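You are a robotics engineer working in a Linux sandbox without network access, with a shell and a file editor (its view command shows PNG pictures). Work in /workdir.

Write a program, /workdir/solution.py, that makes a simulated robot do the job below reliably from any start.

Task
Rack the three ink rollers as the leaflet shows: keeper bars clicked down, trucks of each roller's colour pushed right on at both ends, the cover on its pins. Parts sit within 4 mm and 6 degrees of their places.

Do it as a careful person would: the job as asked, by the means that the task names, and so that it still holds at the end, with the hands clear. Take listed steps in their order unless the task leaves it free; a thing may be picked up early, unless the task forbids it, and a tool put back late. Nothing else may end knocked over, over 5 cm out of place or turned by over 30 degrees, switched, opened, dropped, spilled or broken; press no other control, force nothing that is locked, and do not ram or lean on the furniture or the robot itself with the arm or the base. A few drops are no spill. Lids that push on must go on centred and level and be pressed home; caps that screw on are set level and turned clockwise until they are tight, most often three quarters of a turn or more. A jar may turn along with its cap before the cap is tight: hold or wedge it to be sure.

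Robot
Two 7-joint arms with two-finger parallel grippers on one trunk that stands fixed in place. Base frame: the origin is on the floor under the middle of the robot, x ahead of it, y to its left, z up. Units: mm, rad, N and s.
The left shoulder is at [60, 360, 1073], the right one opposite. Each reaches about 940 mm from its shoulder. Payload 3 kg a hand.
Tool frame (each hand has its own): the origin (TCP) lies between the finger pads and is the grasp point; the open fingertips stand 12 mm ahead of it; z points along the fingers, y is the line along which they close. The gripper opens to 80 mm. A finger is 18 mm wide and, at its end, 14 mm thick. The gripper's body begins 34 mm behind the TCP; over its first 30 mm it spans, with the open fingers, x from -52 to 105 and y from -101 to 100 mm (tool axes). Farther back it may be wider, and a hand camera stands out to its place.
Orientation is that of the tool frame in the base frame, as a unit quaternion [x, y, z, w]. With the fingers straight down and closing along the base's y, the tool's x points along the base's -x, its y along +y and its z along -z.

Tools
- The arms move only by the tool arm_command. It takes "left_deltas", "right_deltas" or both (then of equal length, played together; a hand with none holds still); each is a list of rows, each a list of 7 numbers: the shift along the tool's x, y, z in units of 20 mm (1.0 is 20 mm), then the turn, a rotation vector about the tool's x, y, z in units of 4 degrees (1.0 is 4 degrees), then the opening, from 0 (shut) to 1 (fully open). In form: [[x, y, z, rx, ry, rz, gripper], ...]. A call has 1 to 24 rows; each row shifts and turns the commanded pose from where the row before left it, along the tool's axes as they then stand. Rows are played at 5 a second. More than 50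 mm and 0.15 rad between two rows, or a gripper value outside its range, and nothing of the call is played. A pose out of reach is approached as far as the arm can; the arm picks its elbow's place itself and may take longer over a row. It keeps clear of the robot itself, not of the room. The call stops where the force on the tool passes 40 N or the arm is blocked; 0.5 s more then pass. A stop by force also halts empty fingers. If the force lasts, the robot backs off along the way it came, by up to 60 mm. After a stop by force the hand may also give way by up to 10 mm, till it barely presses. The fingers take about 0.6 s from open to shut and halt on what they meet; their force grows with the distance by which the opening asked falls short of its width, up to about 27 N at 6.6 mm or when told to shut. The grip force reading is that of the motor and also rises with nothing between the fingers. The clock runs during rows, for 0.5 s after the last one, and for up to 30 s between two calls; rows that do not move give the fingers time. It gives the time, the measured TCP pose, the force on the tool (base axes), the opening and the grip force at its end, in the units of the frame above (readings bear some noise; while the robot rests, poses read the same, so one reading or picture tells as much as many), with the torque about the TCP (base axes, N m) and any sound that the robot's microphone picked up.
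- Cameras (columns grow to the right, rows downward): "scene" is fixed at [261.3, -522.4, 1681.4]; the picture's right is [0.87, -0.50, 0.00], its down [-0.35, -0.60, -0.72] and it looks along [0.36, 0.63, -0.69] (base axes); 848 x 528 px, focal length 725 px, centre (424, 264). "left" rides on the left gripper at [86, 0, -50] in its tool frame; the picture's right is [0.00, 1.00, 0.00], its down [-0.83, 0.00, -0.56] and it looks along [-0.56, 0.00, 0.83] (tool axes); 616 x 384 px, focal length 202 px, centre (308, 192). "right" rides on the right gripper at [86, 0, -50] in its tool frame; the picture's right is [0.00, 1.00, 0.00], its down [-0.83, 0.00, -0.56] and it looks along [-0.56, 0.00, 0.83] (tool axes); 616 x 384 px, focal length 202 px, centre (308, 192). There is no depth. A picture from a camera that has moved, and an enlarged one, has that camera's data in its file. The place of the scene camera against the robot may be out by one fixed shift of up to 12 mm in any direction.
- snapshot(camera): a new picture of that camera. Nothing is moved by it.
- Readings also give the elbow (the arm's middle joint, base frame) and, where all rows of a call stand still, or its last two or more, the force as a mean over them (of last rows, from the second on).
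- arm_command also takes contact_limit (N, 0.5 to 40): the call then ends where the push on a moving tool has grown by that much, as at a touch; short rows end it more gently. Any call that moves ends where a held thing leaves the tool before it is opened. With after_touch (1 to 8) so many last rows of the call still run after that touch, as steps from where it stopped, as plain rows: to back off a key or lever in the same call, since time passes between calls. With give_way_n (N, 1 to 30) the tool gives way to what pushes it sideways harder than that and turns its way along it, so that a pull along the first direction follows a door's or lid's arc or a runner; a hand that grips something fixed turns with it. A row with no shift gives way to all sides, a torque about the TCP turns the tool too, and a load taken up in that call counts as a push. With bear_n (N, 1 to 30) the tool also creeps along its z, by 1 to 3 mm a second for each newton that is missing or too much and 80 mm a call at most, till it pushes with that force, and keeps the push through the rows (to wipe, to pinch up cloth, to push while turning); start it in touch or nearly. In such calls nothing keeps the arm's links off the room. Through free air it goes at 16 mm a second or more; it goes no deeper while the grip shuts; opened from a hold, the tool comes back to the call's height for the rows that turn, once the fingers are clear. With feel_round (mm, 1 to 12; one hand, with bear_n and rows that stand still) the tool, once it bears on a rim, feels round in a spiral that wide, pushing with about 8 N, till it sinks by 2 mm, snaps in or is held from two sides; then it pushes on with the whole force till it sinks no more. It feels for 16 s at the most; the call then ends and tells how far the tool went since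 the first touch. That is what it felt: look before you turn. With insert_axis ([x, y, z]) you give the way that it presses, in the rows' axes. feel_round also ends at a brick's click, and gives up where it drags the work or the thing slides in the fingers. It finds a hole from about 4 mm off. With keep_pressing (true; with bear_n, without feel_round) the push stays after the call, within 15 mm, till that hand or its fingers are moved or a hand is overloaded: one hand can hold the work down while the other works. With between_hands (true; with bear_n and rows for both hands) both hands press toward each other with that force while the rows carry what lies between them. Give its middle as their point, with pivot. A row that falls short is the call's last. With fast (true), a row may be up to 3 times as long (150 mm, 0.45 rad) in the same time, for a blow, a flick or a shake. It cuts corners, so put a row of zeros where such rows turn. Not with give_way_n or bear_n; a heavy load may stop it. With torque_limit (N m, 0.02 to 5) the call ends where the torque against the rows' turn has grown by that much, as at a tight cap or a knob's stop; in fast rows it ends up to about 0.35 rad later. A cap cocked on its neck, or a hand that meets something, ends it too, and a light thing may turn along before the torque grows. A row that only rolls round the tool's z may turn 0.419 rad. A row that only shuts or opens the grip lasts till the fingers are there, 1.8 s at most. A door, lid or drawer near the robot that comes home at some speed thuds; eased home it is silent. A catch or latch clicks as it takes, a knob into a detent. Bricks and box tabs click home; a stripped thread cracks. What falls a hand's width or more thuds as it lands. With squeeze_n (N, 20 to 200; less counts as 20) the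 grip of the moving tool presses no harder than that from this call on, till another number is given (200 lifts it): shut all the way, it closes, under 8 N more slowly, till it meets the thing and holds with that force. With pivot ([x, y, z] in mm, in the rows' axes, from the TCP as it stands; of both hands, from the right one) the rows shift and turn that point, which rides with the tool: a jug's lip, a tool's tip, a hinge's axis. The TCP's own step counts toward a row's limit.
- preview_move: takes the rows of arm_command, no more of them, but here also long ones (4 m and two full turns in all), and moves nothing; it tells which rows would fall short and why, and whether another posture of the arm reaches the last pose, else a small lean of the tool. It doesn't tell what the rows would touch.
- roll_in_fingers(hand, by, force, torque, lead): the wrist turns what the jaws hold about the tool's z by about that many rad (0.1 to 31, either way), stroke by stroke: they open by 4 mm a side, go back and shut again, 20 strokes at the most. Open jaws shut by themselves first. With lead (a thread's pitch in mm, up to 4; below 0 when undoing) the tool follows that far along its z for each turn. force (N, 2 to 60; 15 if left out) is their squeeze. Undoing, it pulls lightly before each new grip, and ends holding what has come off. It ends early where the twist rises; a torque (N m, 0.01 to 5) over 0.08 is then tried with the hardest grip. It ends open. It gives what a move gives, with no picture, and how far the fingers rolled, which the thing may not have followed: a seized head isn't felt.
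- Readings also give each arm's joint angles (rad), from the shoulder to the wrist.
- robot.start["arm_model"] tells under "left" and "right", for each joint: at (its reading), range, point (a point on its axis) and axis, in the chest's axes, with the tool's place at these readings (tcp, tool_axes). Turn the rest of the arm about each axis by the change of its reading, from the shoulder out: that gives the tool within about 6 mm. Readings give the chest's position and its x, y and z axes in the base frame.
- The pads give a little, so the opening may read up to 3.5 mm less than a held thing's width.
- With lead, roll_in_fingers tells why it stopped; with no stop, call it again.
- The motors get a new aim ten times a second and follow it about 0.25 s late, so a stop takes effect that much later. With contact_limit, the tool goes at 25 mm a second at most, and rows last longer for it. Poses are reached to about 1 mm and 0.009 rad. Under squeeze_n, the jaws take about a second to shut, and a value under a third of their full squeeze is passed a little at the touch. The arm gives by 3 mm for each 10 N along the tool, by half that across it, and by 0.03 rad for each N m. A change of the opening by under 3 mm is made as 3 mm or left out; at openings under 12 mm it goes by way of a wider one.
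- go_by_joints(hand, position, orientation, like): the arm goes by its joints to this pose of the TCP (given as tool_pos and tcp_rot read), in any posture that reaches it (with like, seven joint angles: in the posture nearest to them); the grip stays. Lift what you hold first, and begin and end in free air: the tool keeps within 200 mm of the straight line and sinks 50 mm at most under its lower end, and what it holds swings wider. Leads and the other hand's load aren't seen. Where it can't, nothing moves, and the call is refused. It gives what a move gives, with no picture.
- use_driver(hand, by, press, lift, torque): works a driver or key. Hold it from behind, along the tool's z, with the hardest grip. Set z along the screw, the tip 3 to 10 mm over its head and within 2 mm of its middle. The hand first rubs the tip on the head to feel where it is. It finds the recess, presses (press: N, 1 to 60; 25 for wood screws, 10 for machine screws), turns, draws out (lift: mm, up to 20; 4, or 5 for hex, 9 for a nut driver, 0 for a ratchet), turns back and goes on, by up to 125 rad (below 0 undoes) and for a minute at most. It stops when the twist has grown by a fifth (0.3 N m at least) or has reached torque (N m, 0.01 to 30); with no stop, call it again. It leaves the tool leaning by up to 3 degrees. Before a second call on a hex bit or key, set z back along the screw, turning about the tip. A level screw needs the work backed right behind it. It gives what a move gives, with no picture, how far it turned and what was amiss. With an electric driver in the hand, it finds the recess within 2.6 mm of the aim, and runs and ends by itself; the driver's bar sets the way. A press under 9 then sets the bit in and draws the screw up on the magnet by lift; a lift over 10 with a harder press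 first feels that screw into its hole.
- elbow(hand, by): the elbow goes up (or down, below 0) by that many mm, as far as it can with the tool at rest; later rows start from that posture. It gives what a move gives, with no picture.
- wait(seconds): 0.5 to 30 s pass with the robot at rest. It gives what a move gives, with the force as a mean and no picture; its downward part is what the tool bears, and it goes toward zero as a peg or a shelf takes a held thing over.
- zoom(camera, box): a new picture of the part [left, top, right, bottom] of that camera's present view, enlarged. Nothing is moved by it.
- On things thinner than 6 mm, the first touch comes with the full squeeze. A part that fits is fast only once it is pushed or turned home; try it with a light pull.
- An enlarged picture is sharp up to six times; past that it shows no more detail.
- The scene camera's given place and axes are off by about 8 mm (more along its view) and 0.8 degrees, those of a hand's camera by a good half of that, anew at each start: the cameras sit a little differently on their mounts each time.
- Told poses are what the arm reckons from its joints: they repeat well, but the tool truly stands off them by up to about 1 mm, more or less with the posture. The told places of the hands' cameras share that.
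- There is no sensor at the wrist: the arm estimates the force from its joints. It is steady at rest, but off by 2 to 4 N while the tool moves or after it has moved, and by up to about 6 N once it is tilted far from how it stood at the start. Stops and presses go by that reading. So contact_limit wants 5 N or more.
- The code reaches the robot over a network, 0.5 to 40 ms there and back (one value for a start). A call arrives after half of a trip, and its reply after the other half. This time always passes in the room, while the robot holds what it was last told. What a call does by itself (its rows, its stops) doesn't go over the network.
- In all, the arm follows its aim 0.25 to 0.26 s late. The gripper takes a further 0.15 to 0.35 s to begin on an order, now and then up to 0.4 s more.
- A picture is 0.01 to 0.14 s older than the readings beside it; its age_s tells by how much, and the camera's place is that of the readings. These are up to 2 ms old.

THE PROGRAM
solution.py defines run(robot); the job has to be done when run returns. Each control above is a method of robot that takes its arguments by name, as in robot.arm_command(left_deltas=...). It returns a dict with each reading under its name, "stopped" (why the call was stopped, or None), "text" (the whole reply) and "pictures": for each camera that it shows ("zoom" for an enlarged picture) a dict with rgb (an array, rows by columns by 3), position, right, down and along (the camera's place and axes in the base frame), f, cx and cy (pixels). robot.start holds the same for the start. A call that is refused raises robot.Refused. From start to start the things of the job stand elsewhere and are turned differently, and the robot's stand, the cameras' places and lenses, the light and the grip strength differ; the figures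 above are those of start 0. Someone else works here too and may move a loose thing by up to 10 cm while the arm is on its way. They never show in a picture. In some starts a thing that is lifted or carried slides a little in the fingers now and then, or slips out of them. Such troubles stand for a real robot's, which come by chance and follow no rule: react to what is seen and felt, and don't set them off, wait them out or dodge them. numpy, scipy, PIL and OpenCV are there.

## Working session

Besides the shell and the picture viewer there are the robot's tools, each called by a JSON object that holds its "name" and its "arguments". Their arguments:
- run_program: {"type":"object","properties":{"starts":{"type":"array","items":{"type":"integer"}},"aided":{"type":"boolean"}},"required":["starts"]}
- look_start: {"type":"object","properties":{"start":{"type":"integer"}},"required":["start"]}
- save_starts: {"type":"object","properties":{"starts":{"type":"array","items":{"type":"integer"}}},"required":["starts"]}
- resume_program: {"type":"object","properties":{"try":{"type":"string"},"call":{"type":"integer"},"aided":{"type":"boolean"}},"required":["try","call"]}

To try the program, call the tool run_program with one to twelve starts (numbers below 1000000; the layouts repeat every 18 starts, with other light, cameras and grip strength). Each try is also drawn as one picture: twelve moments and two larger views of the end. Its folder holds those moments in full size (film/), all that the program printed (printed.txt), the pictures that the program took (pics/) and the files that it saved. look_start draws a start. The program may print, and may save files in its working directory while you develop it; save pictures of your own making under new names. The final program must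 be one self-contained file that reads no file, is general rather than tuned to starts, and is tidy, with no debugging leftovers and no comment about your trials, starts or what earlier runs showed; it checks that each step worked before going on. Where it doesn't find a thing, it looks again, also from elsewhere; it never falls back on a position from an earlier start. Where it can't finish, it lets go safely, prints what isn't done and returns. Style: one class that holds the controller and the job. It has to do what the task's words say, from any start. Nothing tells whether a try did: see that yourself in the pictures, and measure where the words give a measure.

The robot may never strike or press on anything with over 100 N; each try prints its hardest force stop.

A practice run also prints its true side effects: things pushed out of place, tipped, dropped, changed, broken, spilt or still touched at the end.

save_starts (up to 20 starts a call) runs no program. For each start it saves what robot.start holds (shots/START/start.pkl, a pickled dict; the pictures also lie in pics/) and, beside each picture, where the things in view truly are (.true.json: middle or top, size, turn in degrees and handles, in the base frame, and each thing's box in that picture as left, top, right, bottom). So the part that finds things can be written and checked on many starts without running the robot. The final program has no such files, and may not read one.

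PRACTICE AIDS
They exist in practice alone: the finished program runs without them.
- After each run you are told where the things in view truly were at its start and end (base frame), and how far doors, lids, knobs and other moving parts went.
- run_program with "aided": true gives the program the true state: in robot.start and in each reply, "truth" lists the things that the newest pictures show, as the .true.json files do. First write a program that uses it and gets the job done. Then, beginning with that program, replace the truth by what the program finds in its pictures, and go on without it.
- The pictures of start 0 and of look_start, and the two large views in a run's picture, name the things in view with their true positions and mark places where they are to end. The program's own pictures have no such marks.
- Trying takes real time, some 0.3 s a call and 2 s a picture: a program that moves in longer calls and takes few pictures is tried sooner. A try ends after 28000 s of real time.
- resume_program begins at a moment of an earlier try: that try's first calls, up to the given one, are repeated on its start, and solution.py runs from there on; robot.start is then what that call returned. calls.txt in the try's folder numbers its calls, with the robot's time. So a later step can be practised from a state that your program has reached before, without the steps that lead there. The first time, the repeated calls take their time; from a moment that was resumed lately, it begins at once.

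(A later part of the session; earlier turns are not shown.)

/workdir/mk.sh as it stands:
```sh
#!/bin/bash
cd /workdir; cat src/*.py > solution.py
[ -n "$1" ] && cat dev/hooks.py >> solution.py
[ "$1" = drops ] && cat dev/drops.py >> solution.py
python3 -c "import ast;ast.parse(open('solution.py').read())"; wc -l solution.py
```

```bash
cd /workdir; cat dev/hooks.py dev/drops.py dev/ev.sh dev/lg.sh dev/rp.py dev/ed.py dev/mo.py; ls dev
```

```text
# ======== dev hooks
import time as _t
np.set_printoptions(precision=1, suppress=True, linewidth=200)
_J = RollerJob
_LOG = open("log.txt", "w")
def _p(self, *a):
    print(f"[{self.reading.get('time_s', 0):.0f}s cpu{_t.process_time():.0f}]", *a, file=_LOG, flush=True)
def _six(T): return np.r_[T[:3, 3], rotation_of(T)]
_N = [0]
def _draw(self, view, things, tag):
    im = view.rgb.astype('u1').copy()
    for t in things:
        for u in self.trace(view, t, t.pose).spots: cv2.circle(im, (int(u[0] + .5), int(u[1] + .5)), 1, (0, 255, 0), -1)
    _N[0] += 1
    cv2.putText(im, f"{_N[0]} {tag}", (4, 16), 0, .55, (255, 255, 0), 2)
    cv2.imwrite(f"o{_N[0]:03d}_{tag}.jpg", im[..., ::-1])
    import zlib
    open(f"s{_N[0]:03d}_{tag}.pkl", 'wb').write(zlib.compress(self.dump, 1))
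    return _N[0]
def _truth(self, t):
    tr = getattr(self, 'truth', None) or []
    c = carry(t.pose, [0, 0, {'cover': 14, 'bar': 10.5, 'rack': 37.5}.get(t.kind, 0)])
    cand = [c - x['centre'] for x in tr if x['name'].endswith(t.kind) and (t.kind in ('bar', 'cover', 'rack') or t.colour in x['name'])]
    return f"err{min(cand, key=norm)}" if cand else ""
def _wrap(name, after=None, before=None):
    f = getattr(_J, name)
    def g(self, *a, **k):
        if before: before(self, *a)
        try: r = f(self, *a, **k)
        except RuntimeError as e:
            if not getattr(e, 'shown', 0):
                e.shown = 1; _p(self, 'RAISE', name, e)
                if name in ('measure_held', 'measure_rack'): _draw(self, self.last, [self.held or self.rack, self.rack], 'fail')
            raise
        if after: after(self, r, *a)
        return r
    setattr(_J, name, g)
def _look(self, r, *a):
    self.last = r
    import pickle
    v = Record(**{k: x for k, x in vars(r).items() if k not in ('rgb', 'tones')}, png=cv2.imencode('.png', r.rgb.astype('u1'))[1])
    self.dump = pickle.dumps((v, {k: x for k, x in vars(self).items() if k not in ('robot', 'reading', 'last', 'dump')}))
_wrap('look', _look)
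def _bf(self, r, *a): self.share = r[1]
_wrap('best_fit', _bf)
_init = _J.__init__
def _init2(self, robot):
    job = self
    class R:
        start = robot.start; Refused = robot.Refused
        def __getattr__(s, n):
            def call(**k):
                r = getattr(robot, n)(**k)
                if r.get('truth'): job.truth = r['truth']
                if r.get('stopped') or r.get('heard'): _p(job, '   !', r.get('stopped'), r.get('heard'))
                if n == 'go_by_joints': _p(job, '   unwound', np.array(r[k['hand'] + '_joint angles']))
                if n == 'preview_move' and 'every row is' not in r['text']: _p(job, '   preview', r['text'][:300])
                return r
            return call
    _init(self, R())
_J.__init__ = _init2
_wrap('find_rack', lambda s, r: _p(s, 'rack', _six(s.rack.pose), _truth(s, s.rack)))
_wrap('calibrate', lambda s, r, h: _p(s, 'cal', h, _six(inv(MOUNT) @ s.mount[h]), _six(s.rack.pose), _truth(s, s.rack)))
_wrap('read_leaflet', lambda s, r: _p(s, 'leaflet', r, s.share))
def _rf(s, r, v):
    n = _draw(s, v, [t for t in s.things if t.state == 'loose'], 'see')
    _p(s, 'see', n, *[f"{t.colour} {t.kind} {carry(inv(s.rack.pose), t.pose[:3, 3])} {_truth(s, t)};" for t in r])
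_wrap('refresh', _rf)
def _ch(s, r, *a):
    tl = [p @ r.grasp.pose for p in (r.start, r.goal)]
    _p(s, 'plan', r.part.colour, r.part.kind, r.hand, 'final' if r.final else 'stage', f"cost {r.cost:.1f} g{[g is r.grasp for g in GRASPS[r.part.kind]].index(True)}",
       *[f"{t[:3, 3]} yaw {s.heading(r.hand, t)[0]:.0f} tilt {angle(-UP, t[:3, 2]):.0f}" for t in tl])
_wrap('choose', _ch)
_wrap('pinch', lambda s, r, h, *a: _p(s, 'pinched', s.gap(h)))
_wrap('measure_held', lambda s, r: _p(s, 'held', _draw(s, s.last, [s.held], 'held'), f"{s.share:.2f}", _six(s.held.grip @ s.held.grasp.pose), _truth(s, s.held)))
_wrap('measure_rack', lambda s, r, h, *a: _p(s, 'rack', _draw(s, s.last, [s.rack], 'rack'), f"{s.share:.2f} moved {r:.1f}", _truth(s, s.rack)))
_wrap('drive_home', lambda s, r, t, g: _p(s, 'drive', t.name, r, s.held.pose[:3, 3] - g[:3, 3], s.reading[s.held.hand + '_force']))
_wrap('offset_from_seat', lambda s, r, t: _p(s, 'offset', _draw(s, s.last, [t.thing], 'seat'), f"{s.share:.2f}", None if r is None else _six(r), _truth(s, t.thing)))
_wrap('put_down', lambda s, r, g: _p(s, 'put down'))
_wrap('travel', lambda s, r, h, p: abs(s.reading[h + '_joint angles'][2]) > .8 and _p(s, '   joints', h, np.array(s.reading[h + '_joint angles'])))
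_wrap('lose', before=lambda s, t: _p(s, 'lose', t.colour, t.kind, t.pose[:3, 3]))
for _n in ('advance', 'move_out', 'get_ready', 'recover', 'press_on', 'survey'): _wrap(_n)
_wrap('run', lambda s, r: print(f"time {s.reading['time_s']:.0f} cpu {_t.process_time():.0f}"))
_said = []
def print(*a, **k):
    import builtins
    if 'file' in k: return builtins.print(*a, **k)
    if a[0].startswith('Setback'): return _said.append(a[0])
    builtins.print(*a, f'({len(_said)} setbacks)', **k)

# ======== dev: random drops
_play = _J.play
_D = Record(rng=None, at=None, left=5)
def _pinch2(self, r, *a):
    if _D.rng is None: _D.rng = np.random.default_rng(int(np.asarray(self.robot.start['pictures']['scene']['rgb']).sum()))
    chance = {'truck': .3, 'roller': .4, 'bar': .45, 'cover': .6}[self.held.kind]
    _D.at = self.reading['time_s'] + _D.rng.uniform(1.2, 10) if (_D.left or self.held.kind == 'cover') and _D.rng.random() < chance else None
_wrap('pinch', _pinch2)
def _play2(self, hand, poses, **o):
    if self.held and self.held.hand == hand and _D.at is not None and self.reading['time_s'] + .2 * len(poses) > _D.at:
        k = max(1, int((_D.at - self.reading['time_s']) / .2)); _D.at = None; _D.left = max(0, _D.left - 1)
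        rows = self.rows(hand, poses[:k + 2])
        for r in rows[-3:]: r[6] = min(1, (self.held.width + 12) / 80)
        for i in range(0, len(rows), 24): self.reading = self.robot.arm_command(**{hand + '_deltas': rows[i:i + 24]}, **o)
        self.aim[hand] = self.tool(hand); _p(self, 'INJECT', self.held.kind, carry(inv(self.rack.pose), self.tool(hand)[:3, 3]))
        return _play(self, hand, [self.aim[hand]] * 5)
    return _play(self, hand, poses, **o)
_J.play = _play2
#!/bin/bash
# events of runs
for d in "$@"; do echo "== $d"; grep -E "INJECT|RAISE|left the tool|passed its limit|blocked|\] see [0-9]+ [a-z]|preview" /workdir/runs/${d/_/_start}/log.txt | awk 'NR>3 || !/\] see /' | sed -E 's/ cpu[0-9]+//; s/stopped in row/row/; s/ \(the readings.*//; s/ +/ /g; s/\[ /[/g; s/\.[0-9]//g; s/RAISE/R/; s/slipped out of the fingers/slip/' | grep -v "R [a-z_]* the [a-z]* slip" | cut -c1-${W:-140}; done
#!/bin/bash
# lg.sh run pattern before after
f=$(ls -d /workdir/runs/$1*|tail -1)/log.txt
grep -n -m${5:-1} -B${3:-8} -A${4:-4} -E "$2" $f | sed -E 's/ cpu[0-9]+//; s/stopped in row/row/; s/the force on the tool changed by as much as was asked.*got/touch/; s/the commanded pose.*one//; s/ +/ /g' | cut -c1-${W:-190}
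exec(open('/workdir/dev/off.py').read())
import zlib
def restore(f):
    v,st=pickle.loads(zlib.decompress(open(f,'rb').read()))
    job=RollerJob.__new__(RollerJob); vars(job).update(st)
    v.rgb=cv2.imdecode(v.png,1).astype(np.float32); v.tones=cv2.GaussianBlur(16*np.sqrt(v.rgb+4),(0,0),.8)
    v.fingers=Record(body=hand_shape(v.gap),pose=v.tool)
    for t in job.things: t.body=SHAPES[t.kind]
    job.robot=Record(Refused=KeyError); return job,v
def dump(run,n): return restore(glob.glob(f"/workdir/runs/{run.replace('_','_start')}/s{int(n):03d}_*")[0])
def terr(job,t,pose=None):
    c=carry(t.pose if pose is None else pose,[0,0,{'cover':14,'bar':10.5,'rack':37}.get(t.kind,0)])
    cand=[c-x['centre'] for x in job.truth if x['name'].endswith(t.kind) and (t.kind in('bar','cover','rack') or t.colour in x['name'])]
    return min(cand,key=norm) if cand else np.full(3,99.)
COL={"grey":(128,128,128),"wood":(120,70,30),"green":(0,160,0),"pale":(255,255,200),"black":(0,0,0),"red":(255,0,0),"blue":(0,0,255),"brass":(255,200,0)}
def pm(v,grey):
    p=paint_map(v,grey); o=np.zeros(p.shape+(3,),'u1')
    for k,c in COL.items(): o[p==k]=c
    return o
def tile(ims,c=3,s=.8):
    ims=[cv2.resize(np.pad(i[:384,:616],((0,max(0,384-i.shape[0])),(0,max(0,616-i.shape[1])),(0,0))),None,fx=s,fy=s,interpolation=cv2.INTER_AREA) for i in ims]
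    while len(ims)%c: ims.append(ims[0]*0)
    cv2.imwrite('/workdir/tmp/a.png',np.vstack([np.hstack(ims[i:i+c]) for i in range(0,len(ims),c)])[...,::-1])
def marks(job,v,t,pose=None,s=1):
    pose=t.pose if pose is None else pose
    tr=job.trace(v,t,pose); o,c=edge_profiles(v,tr.spots,tr.normals,5); f,pk=nearest_edges(o,c,np.full(len(c),1.5))
    sc=norm(tr.by_camera[:,:3],axis=1).mean(); ok=(contrast_along([tr],f)<pk/2)&(np.abs(f)<np.clip(sc/4,1,2))
    im=cv2.resize(v.rgb.astype('u1'),None,fx=s,fy=s)
    for u,k in zip(tr.spots,ok): cv2.circle(im,(int((u[0]+.5)*s),int((u[1]+.5)*s)),1,(0,255,0) if k else (255,0,255),-1)
    return im
def label(im,txt): cv2.putText(im,txt,(4,16),0,.55,(255,255,0),2); return im
def explain(job,part,top=8):
    out=[]
    rests=job.rests([part]); print(len(rests),'rests')
    for gi,g in enumerate(GRASPS[part.kind]):
        for h in HANDS:
            best=None
            for p in twins(part.kind,part.pose):
                st=job.strain(h,p@g.pose)
                if st==np.inf: continue
                r=[(job.room(h,p,g,[t],part),t.colour+' '+t.kind) for t in job.things]+[(job.room(h,p,g,[]),'floor')]
                r=min(r[::-1],key=lambda x:x[0])
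                if best is None or r[0]>best[0]: best=(*r,st,angle(-UP,(p@g.pose)[:3,2]),job.heading(h,p@g.pose)[0])
            if best: out.append((*best,gi,h,job.easiest(h,g,rests,np.inf,without(job.things,part))[0]))
    for o in sorted(out,key=lambda o:-o[0])[:top]: print('room %.1f %s strain %.1f tilt %.0f yaw %.0f g%d %s goal %.1f'%o)
A, B, C, D, H = 'src/a_geom.py', 'src/b_see.py', 'src/c_class.py', 'src/d_job.py', 'dev/hooks.py'
def sub(f, a, b):
    s = open(f).read(); assert s.count(a) == 1, (f, a, s.count(a)); open(f, 'w').write(s.replace(a, b))
def between(f, a, b, new):
    s = open(f).read(); i = s.index(a); j = s.index(b, i); open(f, 'w').write(s[:i] + new + s[j:])
import sys,glob,cv2,numpy as np
ims=[]
for a in sys.argv[1:]:
    if '_' in a: d=sorted(glob.glob('/workdir/runs/'+a.replace('_','_start')))[-1]
    else: ims.append(cv2.imread(glob.glob(f'{d}/o{int(a):03d}_*')[0]))
ims=[cv2.resize(np.pad(i[:384,:616],((0,max(0,384-i.shape[0])),(0,max(0,616-i.shape[1])),(0,0))),None,fx=.8,fy=.8,interpolation=cv2.INTER_AREA) for i in ims]
c=min(3,len(ims))
while len(ims)%c: ims.append(ims[0]*0)
cv2.imwrite('/workdir/tmp/a.png',np.vstack([np.hstack(ims[i:i+c]) for i in range(0,len(ims),c)]))
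base.py
base2.py
collect.py
drops.py
ed.py
ev.sh
hooks.py
lay.py
lg.sh
m1.py
m2.py
m3.py
m4.py
m5.py
m6.py
m7.py
m8.py
meas.py
mo.py
mont.py
off.py
q1.py
q2.py
q3.py
q4.py
q5.py
rp.py
sh.py
showall.py
showdata.py
t1.py
t10.py
t11.py
t12.py
t13.py
t14.py
t15.py
t16.py
t17.py
t2.py
t3.py
t4.py
t5.py
t6.py
t7.py
t8.py
t9.py
x1.py
```

```bash
cd /workdir; ./mk.sh; grep RAISE runs/023_start73/log.txt | sed -E 's/^\[[0-9]+s cpu[0-9]+\] //' | sort | uniq -c | sort -rn; grep RAISE runs/023_start77/log.txt | sed -E 's/^\[[0-9]+s cpu[0-9]+\] //' | sort | uniq -c | sort -rn; dev/ev.sh 023_73 | head -70
```

```text
1540 solution.py
     61 RAISE choose there is no clear way to take the truck
      9 RAISE pinch the fingers met something on the way to the truck
      2 RAISE travel the left hand didn't get where it was sent (out of reach)
      1 RAISE travel the truck slipped out of the fingers
== 023_73
[102s] see 5 blue truck [131 -292 13] err[0 1 -4];
[138s] see 7 red truck [120 -243 13] err[-0 -0 -1];
[176s] see 9 red truck [145 -199 6] err[1 0 -3];
[207s] see 11 blue truck [83. -263 13] err[-0 -0. -0];
[248s] see 13 blue truck [86 -279 13] err[-0 -1 -0];
[279s] see 15 blue truck [73 -104 13] err[-1. -1. -0];
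[330s] see 17 red truck [120 -224 13] err[0 0 -0];
[374s] see 21 black truck [174 -238 13] err[0 0 -0];
[428s] see 23 blue truck [83 -248 13] err[-0 -0 -0];
[486s] see 27 black truck [119 -271 13] err[0 0 -0]; red truck [85 -203 13] err[0 0 -0];
[518s] see 29 blue truck [172 -252 13] err[0 -0 -0];
[566s] see 33 black truck [119 -226 13] err[-0 -1 -0]; blue truck [83 -229. 13] err[0. -1. -0];
[572s] see 34 black truck [48 -576 1] err[-70 -304 -12];
[629s] see 35 black cover [156 -242 19] err[-0 -0 2];
[669s] R choose there is no clear way to take the truck
[683s] R choose there is no clear way to take the truck
[697s] R choose there is no clear way to take the truck
[700s] see 45 blue truck [83 -228 13] err[1. -0 -0];
[710s] R choose there is no clear way to take the truck
[718s] see 48 red truck [84 -202 13] err[0 0 -0];
[718s] R choose there is no clear way to take the truck
[720s] see 49 red truck [84 -203. 13] err[0 -0 -0];
[720s] R choose there is no clear way to take the truck
[729s] see 50 blue truck [83 -228 13] err[0 -0 -0];
[738s] R choose there is no clear way to take the truck
[747s] see 53 red truck [84. -202 13] err[0 0 -0];
[747s] R choose there is no clear way to take the truck
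[756s] see 54 blue truck [83 -228 13] err[0 -0 -0];
[765s] R choose there is no clear way to take the truck
[773s] see 57 red truck [84 -203. 13] err[0 -0 -0];
[773s] R choose there is no clear way to take the truck
[782s] see 58 blue truck [83 -227 13] err[0 -0. -0];
[791s] R choose there is no clear way to take the truck
[799s] see 61 red truck [84 -202 13] err[0 -0. -0];
[799s] R choose there is no clear way to take the truck
[807s] see 62 blue truck [83 -227 13] err[0 -0. -0];
[816s] R choose there is no clear way to take the truck
[820s] see 65 blue truck [83 -228 13] err[0 -0 -0];
[829s] R choose there is no clear way to take the truck
[832s] see 68 blue truck [83 -228 13] err[0 -0 -0];
[841s] R choose there is no clear way to take the truck
[845s] see 71 blue truck [83 -228 13] err[0 -0 -0];
[854s] R choose there is no clear way to take the truck
[857s] see 74 blue truck [83 -228 13] err[0 -0 -0];
[866s] R choose there is no clear way to take the truck
[875s] see 77 red truck [83 -202 13] err[0 0 -0];
[875s] R choose there is no clear way to take the truck
[885s] see 78 blue truck [83 -228. 13] err[0 -0 -0];
[896s] R choose there is no clear way to take the truck
[904s] see 81 red truck [84 -202 13] err[0 0 -0];
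[904s] R choose there is no clear way to take the truck
[913s] see 82 blue truck [83 -228 13] err[1 -0 -0];
[922s] R choose there is no clear way to take the truck
[930s] see 85 red truck [84 -202 13] err[0 0. -0];
[930s] R choose there is no clear way to take the truck
[932s] see 86 red truck [84 -203. 13] err[0 -0 -0];
[932s] R choose there is no clear way to take the truck
[948s] see 87 blue truck [83 -228 13] err[0 -0 -0];
[957s] R choose there is no clear way to take the truck
[967s] see 90 red truck [83 -202 13] err[0 0 -0];
[967s] R choose there is no clear way to take the truck
[968s] see 91 red truck [83 -203 13] err[0. -0 -0];
[968s] R choose there is no clear way to take the truck
[977s] see 92 blue truck [83 -228 13] err[0 -0 -0];
[988s] R choose there is no clear way to take the truck
[998s] see 95 red truck [83 -203. 13] err[0. -0 -0];
[998s] R choose there is no clear way to take the truck
[1007s] see 96 blue truck [83 -228 13] err[0 -0 -0];
[1016s] R choose there is no clear way to take the truck
```

```bash
cd /workdir; W=220 dev/lg.sh 023_start73 'see 35 ' 22 25; grep RAISE runs/023_start77/log.txt | head -20;  python3 dev/mo.py 023_73 34 35 36 37 38 45
```

```text
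108-[490s] plan blue truck right stage cost 25.6 g0 [685.9 -39. 770. ] yaw -4 tilt 4 [392. 78.6 757.9] yaw 90 tilt 0
109-[500s] pinched 13.9
110-[506s] lose blue truck [764.4 -47.9 815.9]
111-[511s] DROP 50 [ 162.1 -257.9] [[11.0, 6.0, 766]]
112-[518s] see 29 blue truck [ 172.8 -252.2 13.5] err[ 0.1 -0.2 -0.6];
113-[522s] see 30
114-[527s] see 31
115-[527s] plan black truck right stage cost 23.1 g1 [775.8 -33.5 769.6] yaw 90 tilt 8 [387.2 78.6 757.9] yaw 0 tilt 0
116-[535s] see 32
117-[535s] plan black truck right stage cost 20.8 g1 [774.3 -30.6 770.4] yaw 86 tilt 8 [387.2 78.6 757.9] yaw 0 tilt 0
118-[549s] pinched 27.4
119-[552s] ! None thud
120-[554s] lose black truck [717.1 3.8 890.9]
121-[558s] DROP 125 [ 114.9 -206.1] [[5.0, -19.0, 766], [-31.0, -22.0, 766]]
122-[566s] see 33 black truck [ 119.4 -226.2 13.4] err[-0.3 -1.2 -0.6]; blue truck [ 83.7 -229. 13.6] err[ 0. -1. -0.5];
123-[566s] plan black cover left stage cost 17.4 g0 [591.9 -70.4 781.7] yaw -90 tilt 0 [391.6 528.6 759.2] yaw -90 tilt 0
124-[572s] lose blue truck [775.1 -42.2 765.4]
125-[572s] see 34 black truck [ 48.3 -576.3 1.3] err[ -70.2 -304.4 -12.8];
126-[572s] plan black cover left stage cost 15.3 g0 [591.6 -70.3 781.5] yaw -90 tilt 1 [391.6 528.6 759.2] yaw -90 tilt 0
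127-[612s] pinched 27.1
128-[617s] lose black cover [714.3 2. 815.9]
129-[622s] DROP 50 [ 112. -207.9] []
130:[629s] see 35 black cover [ 156.8 -242.5 19.2] err[-0.7 -0.2 2.4];
131-[657s] see 36
132-[663s] see 37
133-[663s] plan black truck right stage cost 18.0 g2 [ 655.6 -365.5 757.5] yaw 11 tilt 2 [396.8 78.6 757.9] yaw 0 tilt 0
134-[667s] see 38
135-[667s] lose black truck [ 650.8 -366.4 753.2]
136-[669s] lose black truck [721.6 -61.9 765.1]
137-[669s] RAISE choose there is no clear way to take the truck
138-[674s] see 39
139-[678s] see 40
140-[683s] see 41
141-[683s] lose black truck [721.7 -16.2 765.4]
142-[683s] RAISE choose there is no clear way to take the truck
143-[688s] see 42
144-[692s] see 43
145-[697s] see 44
146-[697s] lose blue truck [686. -19. 765.5]
147-[697s] RAISE choose there is no clear way to take the truck
148-[700s] see 45 blue truck [ 83.7 -228.8 13.8] err[ 1. -0.9 -0.2];
149-[704s] see 46
150-[710s] see 47
151-[710s] lose red truck [687.4 6.2 765.2]
152-[710s] RAISE choose there is no clear way to take the truck
153-[718s] joints left [-0.1 0.8 0.9 1.4 -0.6 1.2 0.8]
154-[718s] see 48 red truck [ 84.2 -202.8 13.5] err[ 0.5 0.2 -0.5];
155-[718s] lose red truck [686.5 7.2 765.5]
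[327s cpu28] RAISE travel the left hand didn't get where it was sent (out of reach)
[420s cpu30] RAISE travel the left hand didn't get where it was sent (out of reach)
[653s cpu86] RAISE travel the truck slipped out of the fingers
[748s cpu91] RAISE pinch the fingers met something on the way to the truck
[821s cpu119] RAISE pinch the fingers met something on the way to the truck
[837s cpu119] RAISE pinch the fingers met something on the way to the truck
[877s cpu125] RAISE pinch the fingers met something on the way to the truck
[890s cpu126] RAISE pinch the fingers met something on the way to the truck
[932s cpu131] RAISE pinch the fingers met something on the way to the truck
[1029s cpu149] RAISE pinch the fingers met something on the way to the truck
[1094s cpu161] RAISE pinch the fingers met something on the way to the truck
[1145s cpu165] RAISE pinch the fingers met something on the way to the truck
```

View /workdir/tmp/a.png

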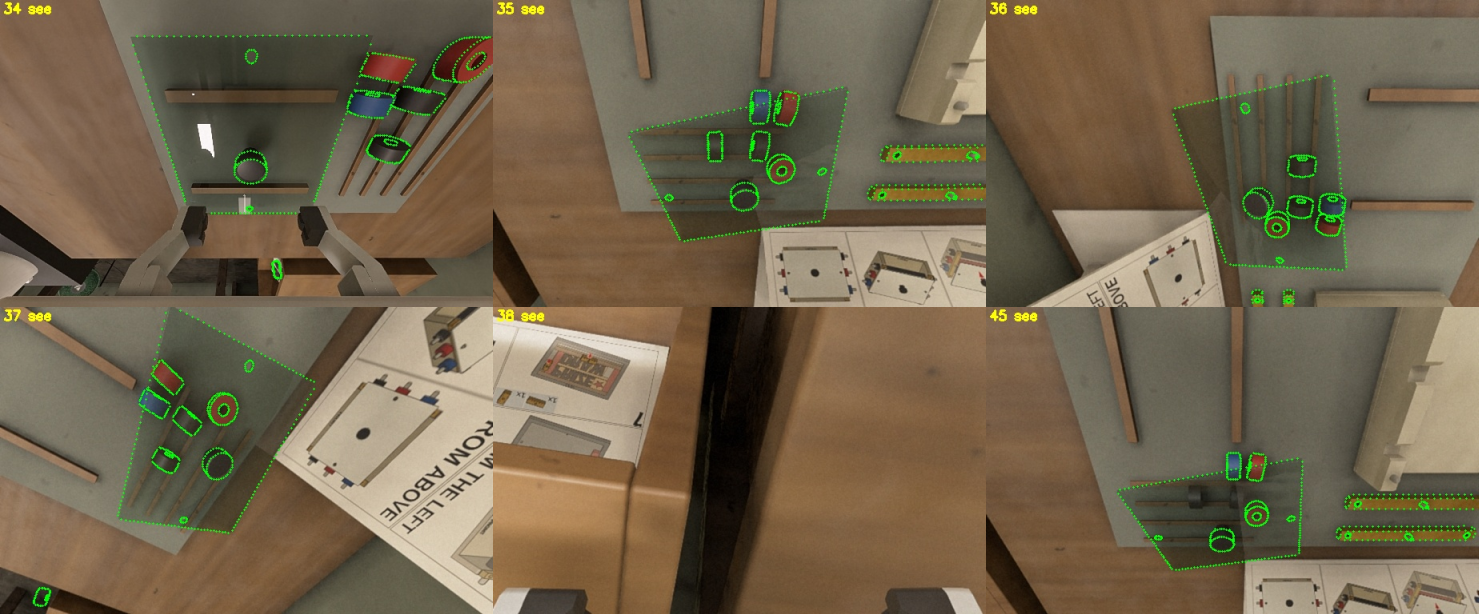

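```bash
cd /workdir; W=200 dev/lg.sh 023_start77 'DROP 50 \[ 136.7' 14 50
```

```text
158-[727s] DROP 125 [ 152.6 -297.9] [[-8.0, -3.0, 766]]
159-[735s] joints right [-0.2 0.8 0.8 1.3 -0.6 1.3 0.6]
160-[735s] see 46 black truck [ 145.9 -299.7 12.8] err[ 1. 0.7 -1.2];
161-[735s] plan blue truck right stage cost 16.5 g2 [ 745.6 -413.2 757.5] yaw 1 tilt 1 [397.2 30. 757.6] yaw 0 tilt 0
162-[738s] see 47 blue truck [ 136.2 -572.6 -1. ] err[-5.3 0.9 6. ];
163-[738s] plan blue truck right stage cost 15.8 g2 [ 743.4 -412. 755.7] yaw 2 tilt 2 [397.2 30. 757.6] yaw 0 tilt 0
164-[746s] ! row 8 (right hand): touch None
165-[748s] RAISE pinch the fingers met something on the way to the truck
166-[750s] plan black truck right stage cost 17.5 g1 [ 748.1 -144.1 769.3] yaw 90 tilt 0 [387.6 30. 757.6] yaw 0 tilt 0
167-[754s] joints right [-0.3 1.1 0.9 1.4 -0.9 1.1 -0.9]
168-[754s] see 48
169-[754s] plan black truck right stage cost 15.3 g1 [ 747.4 -144. 770.6] yaw 90 tilt 0 [387.6 30. 757.6] yaw 0 tilt 0
170-[762s] pinched 26.8
171-[774s] lose black truck [ 738.9 -159.2 816. ]
172:[777s] DROP 50 [ 136.7 -319.6] [[18.0, -54.0, 759]]
173-[784s] see 49 black truck [ 155.3 -373.2 5.7] err[ 0.5 0.3 -1.3];
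174-[784s] plan blue truck right stage cost 18.5 g2 [ 743.4 -412.6 755.7] yaw 2 tilt 8 [397.2 30. 757.6] yaw 0 tilt 0
175-[815s] see 50
176-[815s] plan blue truck right stage cost 20.6 g4 [ 748. -413. 752.6] yaw 0 tilt 7 [386. 30. 758.4] yaw 180 tilt 8
177-[820s] ! row 7 (right hand): touch None
178-[821s] RAISE pinch the fingers met something on the way to the truck
179-[823s] plan blue truck right stage cost 21.7 g1 [ 746.4 -413. 751.8] yaw 180 tilt 2 [387.6 30. 757.6] yaw 0 tilt 0
180-[830s] joints right [-0.8 1.1 1. 1.6 -1. 1. -2.7]
181-[830s] see 51
182-[830s] plan blue truck right stage cost 22.8 g2 [ 739.4 -412.5 749.7] yaw 180 tilt 0 [397.2 30. 757.6] yaw 0 tilt 0
183-[835s] ! row 5 (right hand): touch None
184-[837s] RAISE pinch the fingers met something on the way to the truck
185-[838s] plan blue truck right stage cost 28.9 g0 [ 744.2 -412.5 749.7] yaw 90 tilt 0 [392.4 30. 757.6] yaw 90 tilt 0
186-[842s] see 52
187-[842s] lose blue truck [ 744.2 -412.5 745.2]
188-[848s] see 53 blue truck [ 138.4 -573.5 1. ] err[-3.1 -0. 8. ];
189-[848s] plan blue truck right stage cost 17.9 g1 [ 736.2 -412.5 757.5] yaw 1 tilt 8 [387.6 30. 757.6] yaw 0 tilt 0
190-[851s] see 54
191-[851s] lose blue truck [ 740.9 -413. 753. ]
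192-[855s] see 55 blue truck [ 138.4 -574.2 1.1] err[-3.1 -0.7 8.1];
193-[855s] plan blue truck right stage cost 17.9 g1 [ 736.2 -413.1 757.7] yaw 0 tilt 8 [387.6 30. 757.6] yaw 0 tilt 0
194-[858s] see 56
195-[858s] lose blue truck [ 740.9 -413.7 753.1]
196-[861s] see 57 blue truck [ 138.5 -573.7 0.9] err[-3. -0.3 7.9];
197-[861s] plan blue truck right stage cost 17.9 g1 [ 736.3 -413.9 757.5] yaw -0 tilt 8 [387.6 30. 757.6] yaw 0 tilt 0
198-[864s] see 58
199-[864s] lose blue truck [ 741. -413.3 752.9]
200-[868s] see 59 blue truck [ 138.3 -573.3 0.8] err[-3.1 0.1 7.8];
201-[868s] plan blue truck right stage cost 17.9 g1 [ 736.2 -413.5 757.4] yaw -0 tilt 8 [387.6 30. 757.6] yaw 0 tilt 0
202-[871s] see 60 blue truck [ 135.9 -574.2 -2.1] err[-5.6 -0.8 4.9];
203-[871s] plan blue truck right stage cost 20.8 g2 [ 743. -413.3 754.5] yaw -1 tilt 8 [397.2 30. 757.6] yaw 0 tilt 0
204-[876s] ! row 7 (right hand): touch None
205-[877s] RAISE pinch the fingers met something on the way to the truck
206-[879s] plan blue truck right stage cost 21.7 g3 [ 731.8 -413.7 754.9] yaw -1 tilt 10 [386. 30. 758.4] yaw 0 tilt 8
207-[880s] see 61
208-[880s] plan blue truck right stage cost 25.7 g3 [ 735.8 -412.6 750.9] yaw 0 tilt 10 [386. 30. 758.4] yaw 0 tilt 8
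209-[888s] ! row 5 (right hand): touch None
210-[890s] RAISE pinch the fingers met something on the way to the truck
211-[891s] plan blue truck right stage cost 29.3 g0 [ 742.2 -412.6 750.3] yaw 90 tilt 2 [392.4 30. 757.6] yaw 90 tilt 0
212-[896s] see 62
213-[896s] lose blue truck [ 742.3 -412.6 745.8]
214-[901s] see 63 blue truck [ 138.6 -573.7 1. ] err[-2.9 -0.3 8. ];
215-[901s] plan blue truck right stage cost 18.0 g1 [ 736.4 -414. 757.5] yaw 0 tilt 8 [387.6 30. 757.6] yaw 0 tilt 0
216-[904s] see 64
217-[904s] lose blue truck [ 741.1 -413.3 753. ]
218-[908s] see 65 blue truck [ 138.2 -573.7 1. ] err[-3.3 -0.2 8. ];
219-[908s] plan blue truck right stage cost 18.0 g1 [ 736. -414. 757.6] yaw 1 tilt 8 [387.6 30. 757.6] yaw 0 tilt 0
220-[911s] see 66
221-[911s] lose blue truck [ 740.7 -413.2 753. ]
222-[914s] see 67 blue truck [ 138.5 -573.2 0.9] err[-3. 0.2 8. ];
```

```bash
cd /workdir; python3 dev/mo.py 023_77 47 50 51 53 54 61; grep -n "DROP 125 \[ 157.5" -A12 runs/023_start77/log.txt | cut -c1-200
```

```text
77:[374s cpu28] DROP 125 [ 157.5 -263.8] [[-16.0, -310.0, 745]]
78-[382s cpu28] see 20
79-[386s cpu29] see 21
80-[391s cpu29] see 22
81-[391s cpu29] plan black truck left stage cost 16.7 g1 [387.5  31.7 757.5] yaw 0 tilt 0 [387.6  30.  757.6] yaw 0 tilt 0
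82-[399s cpu29]    joints left [-1.2 -0.6  2.1  2.4  1.   0.7  0.1]
83-[399s cpu29] see 23
84-[399s cpu30] plan black truck left stage cost 15.3 g1 [386.8  31.7 757.9] yaw 0 tilt 0 [387.6  30.  757.6] yaw 0 tilt 0
85-[407s cpu30] pinched 26.8
86-[412s cpu30]    unwound [-0.  -0.5  0.4  2.6  0.2  1.   0.2]
87-[420s cpu30] RAISE travel the left hand didn't get where it was sent (out of reach)
88-[428s cpu30]    ! stopped in row 8 (left hand): the force on the tool changed by as much as was asked; the commanded pose now lies on the row's line, as far along as the tool got None
89-[433s cpu30] put down
```

View /workdir/tmp/a.png

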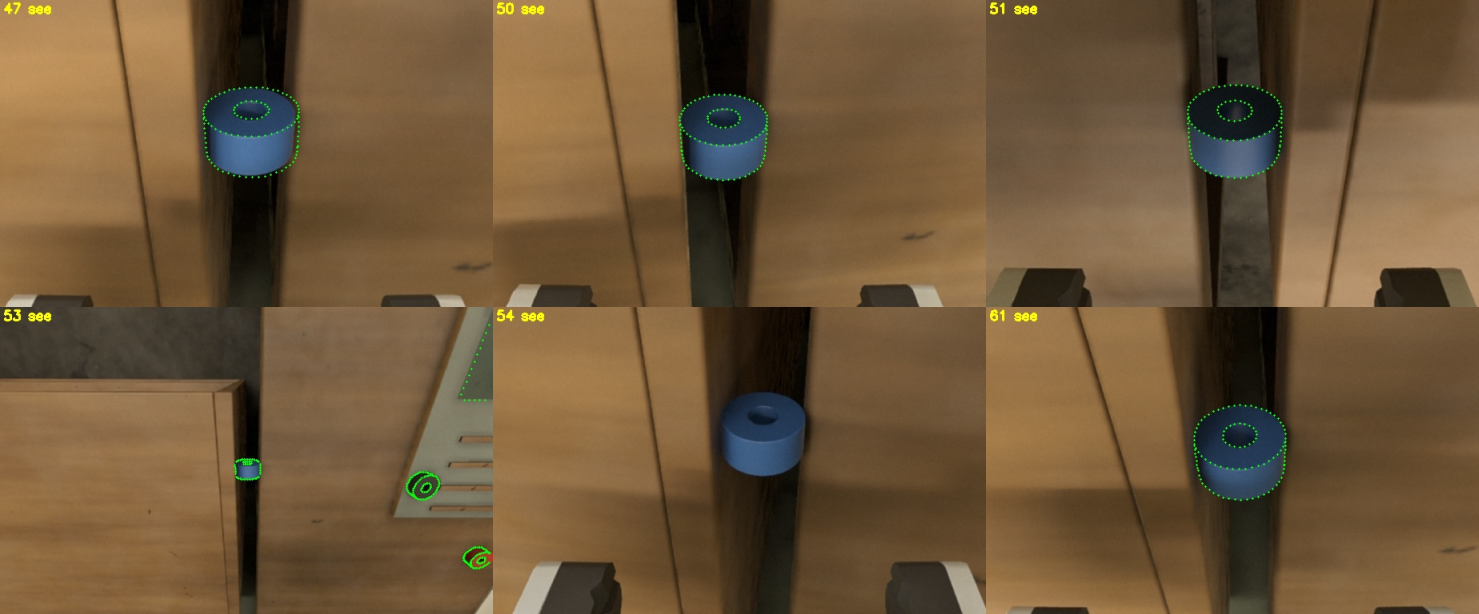

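```bash
cd /workdir; ./mk.sh dev
```

```text
1631 solution.py
```

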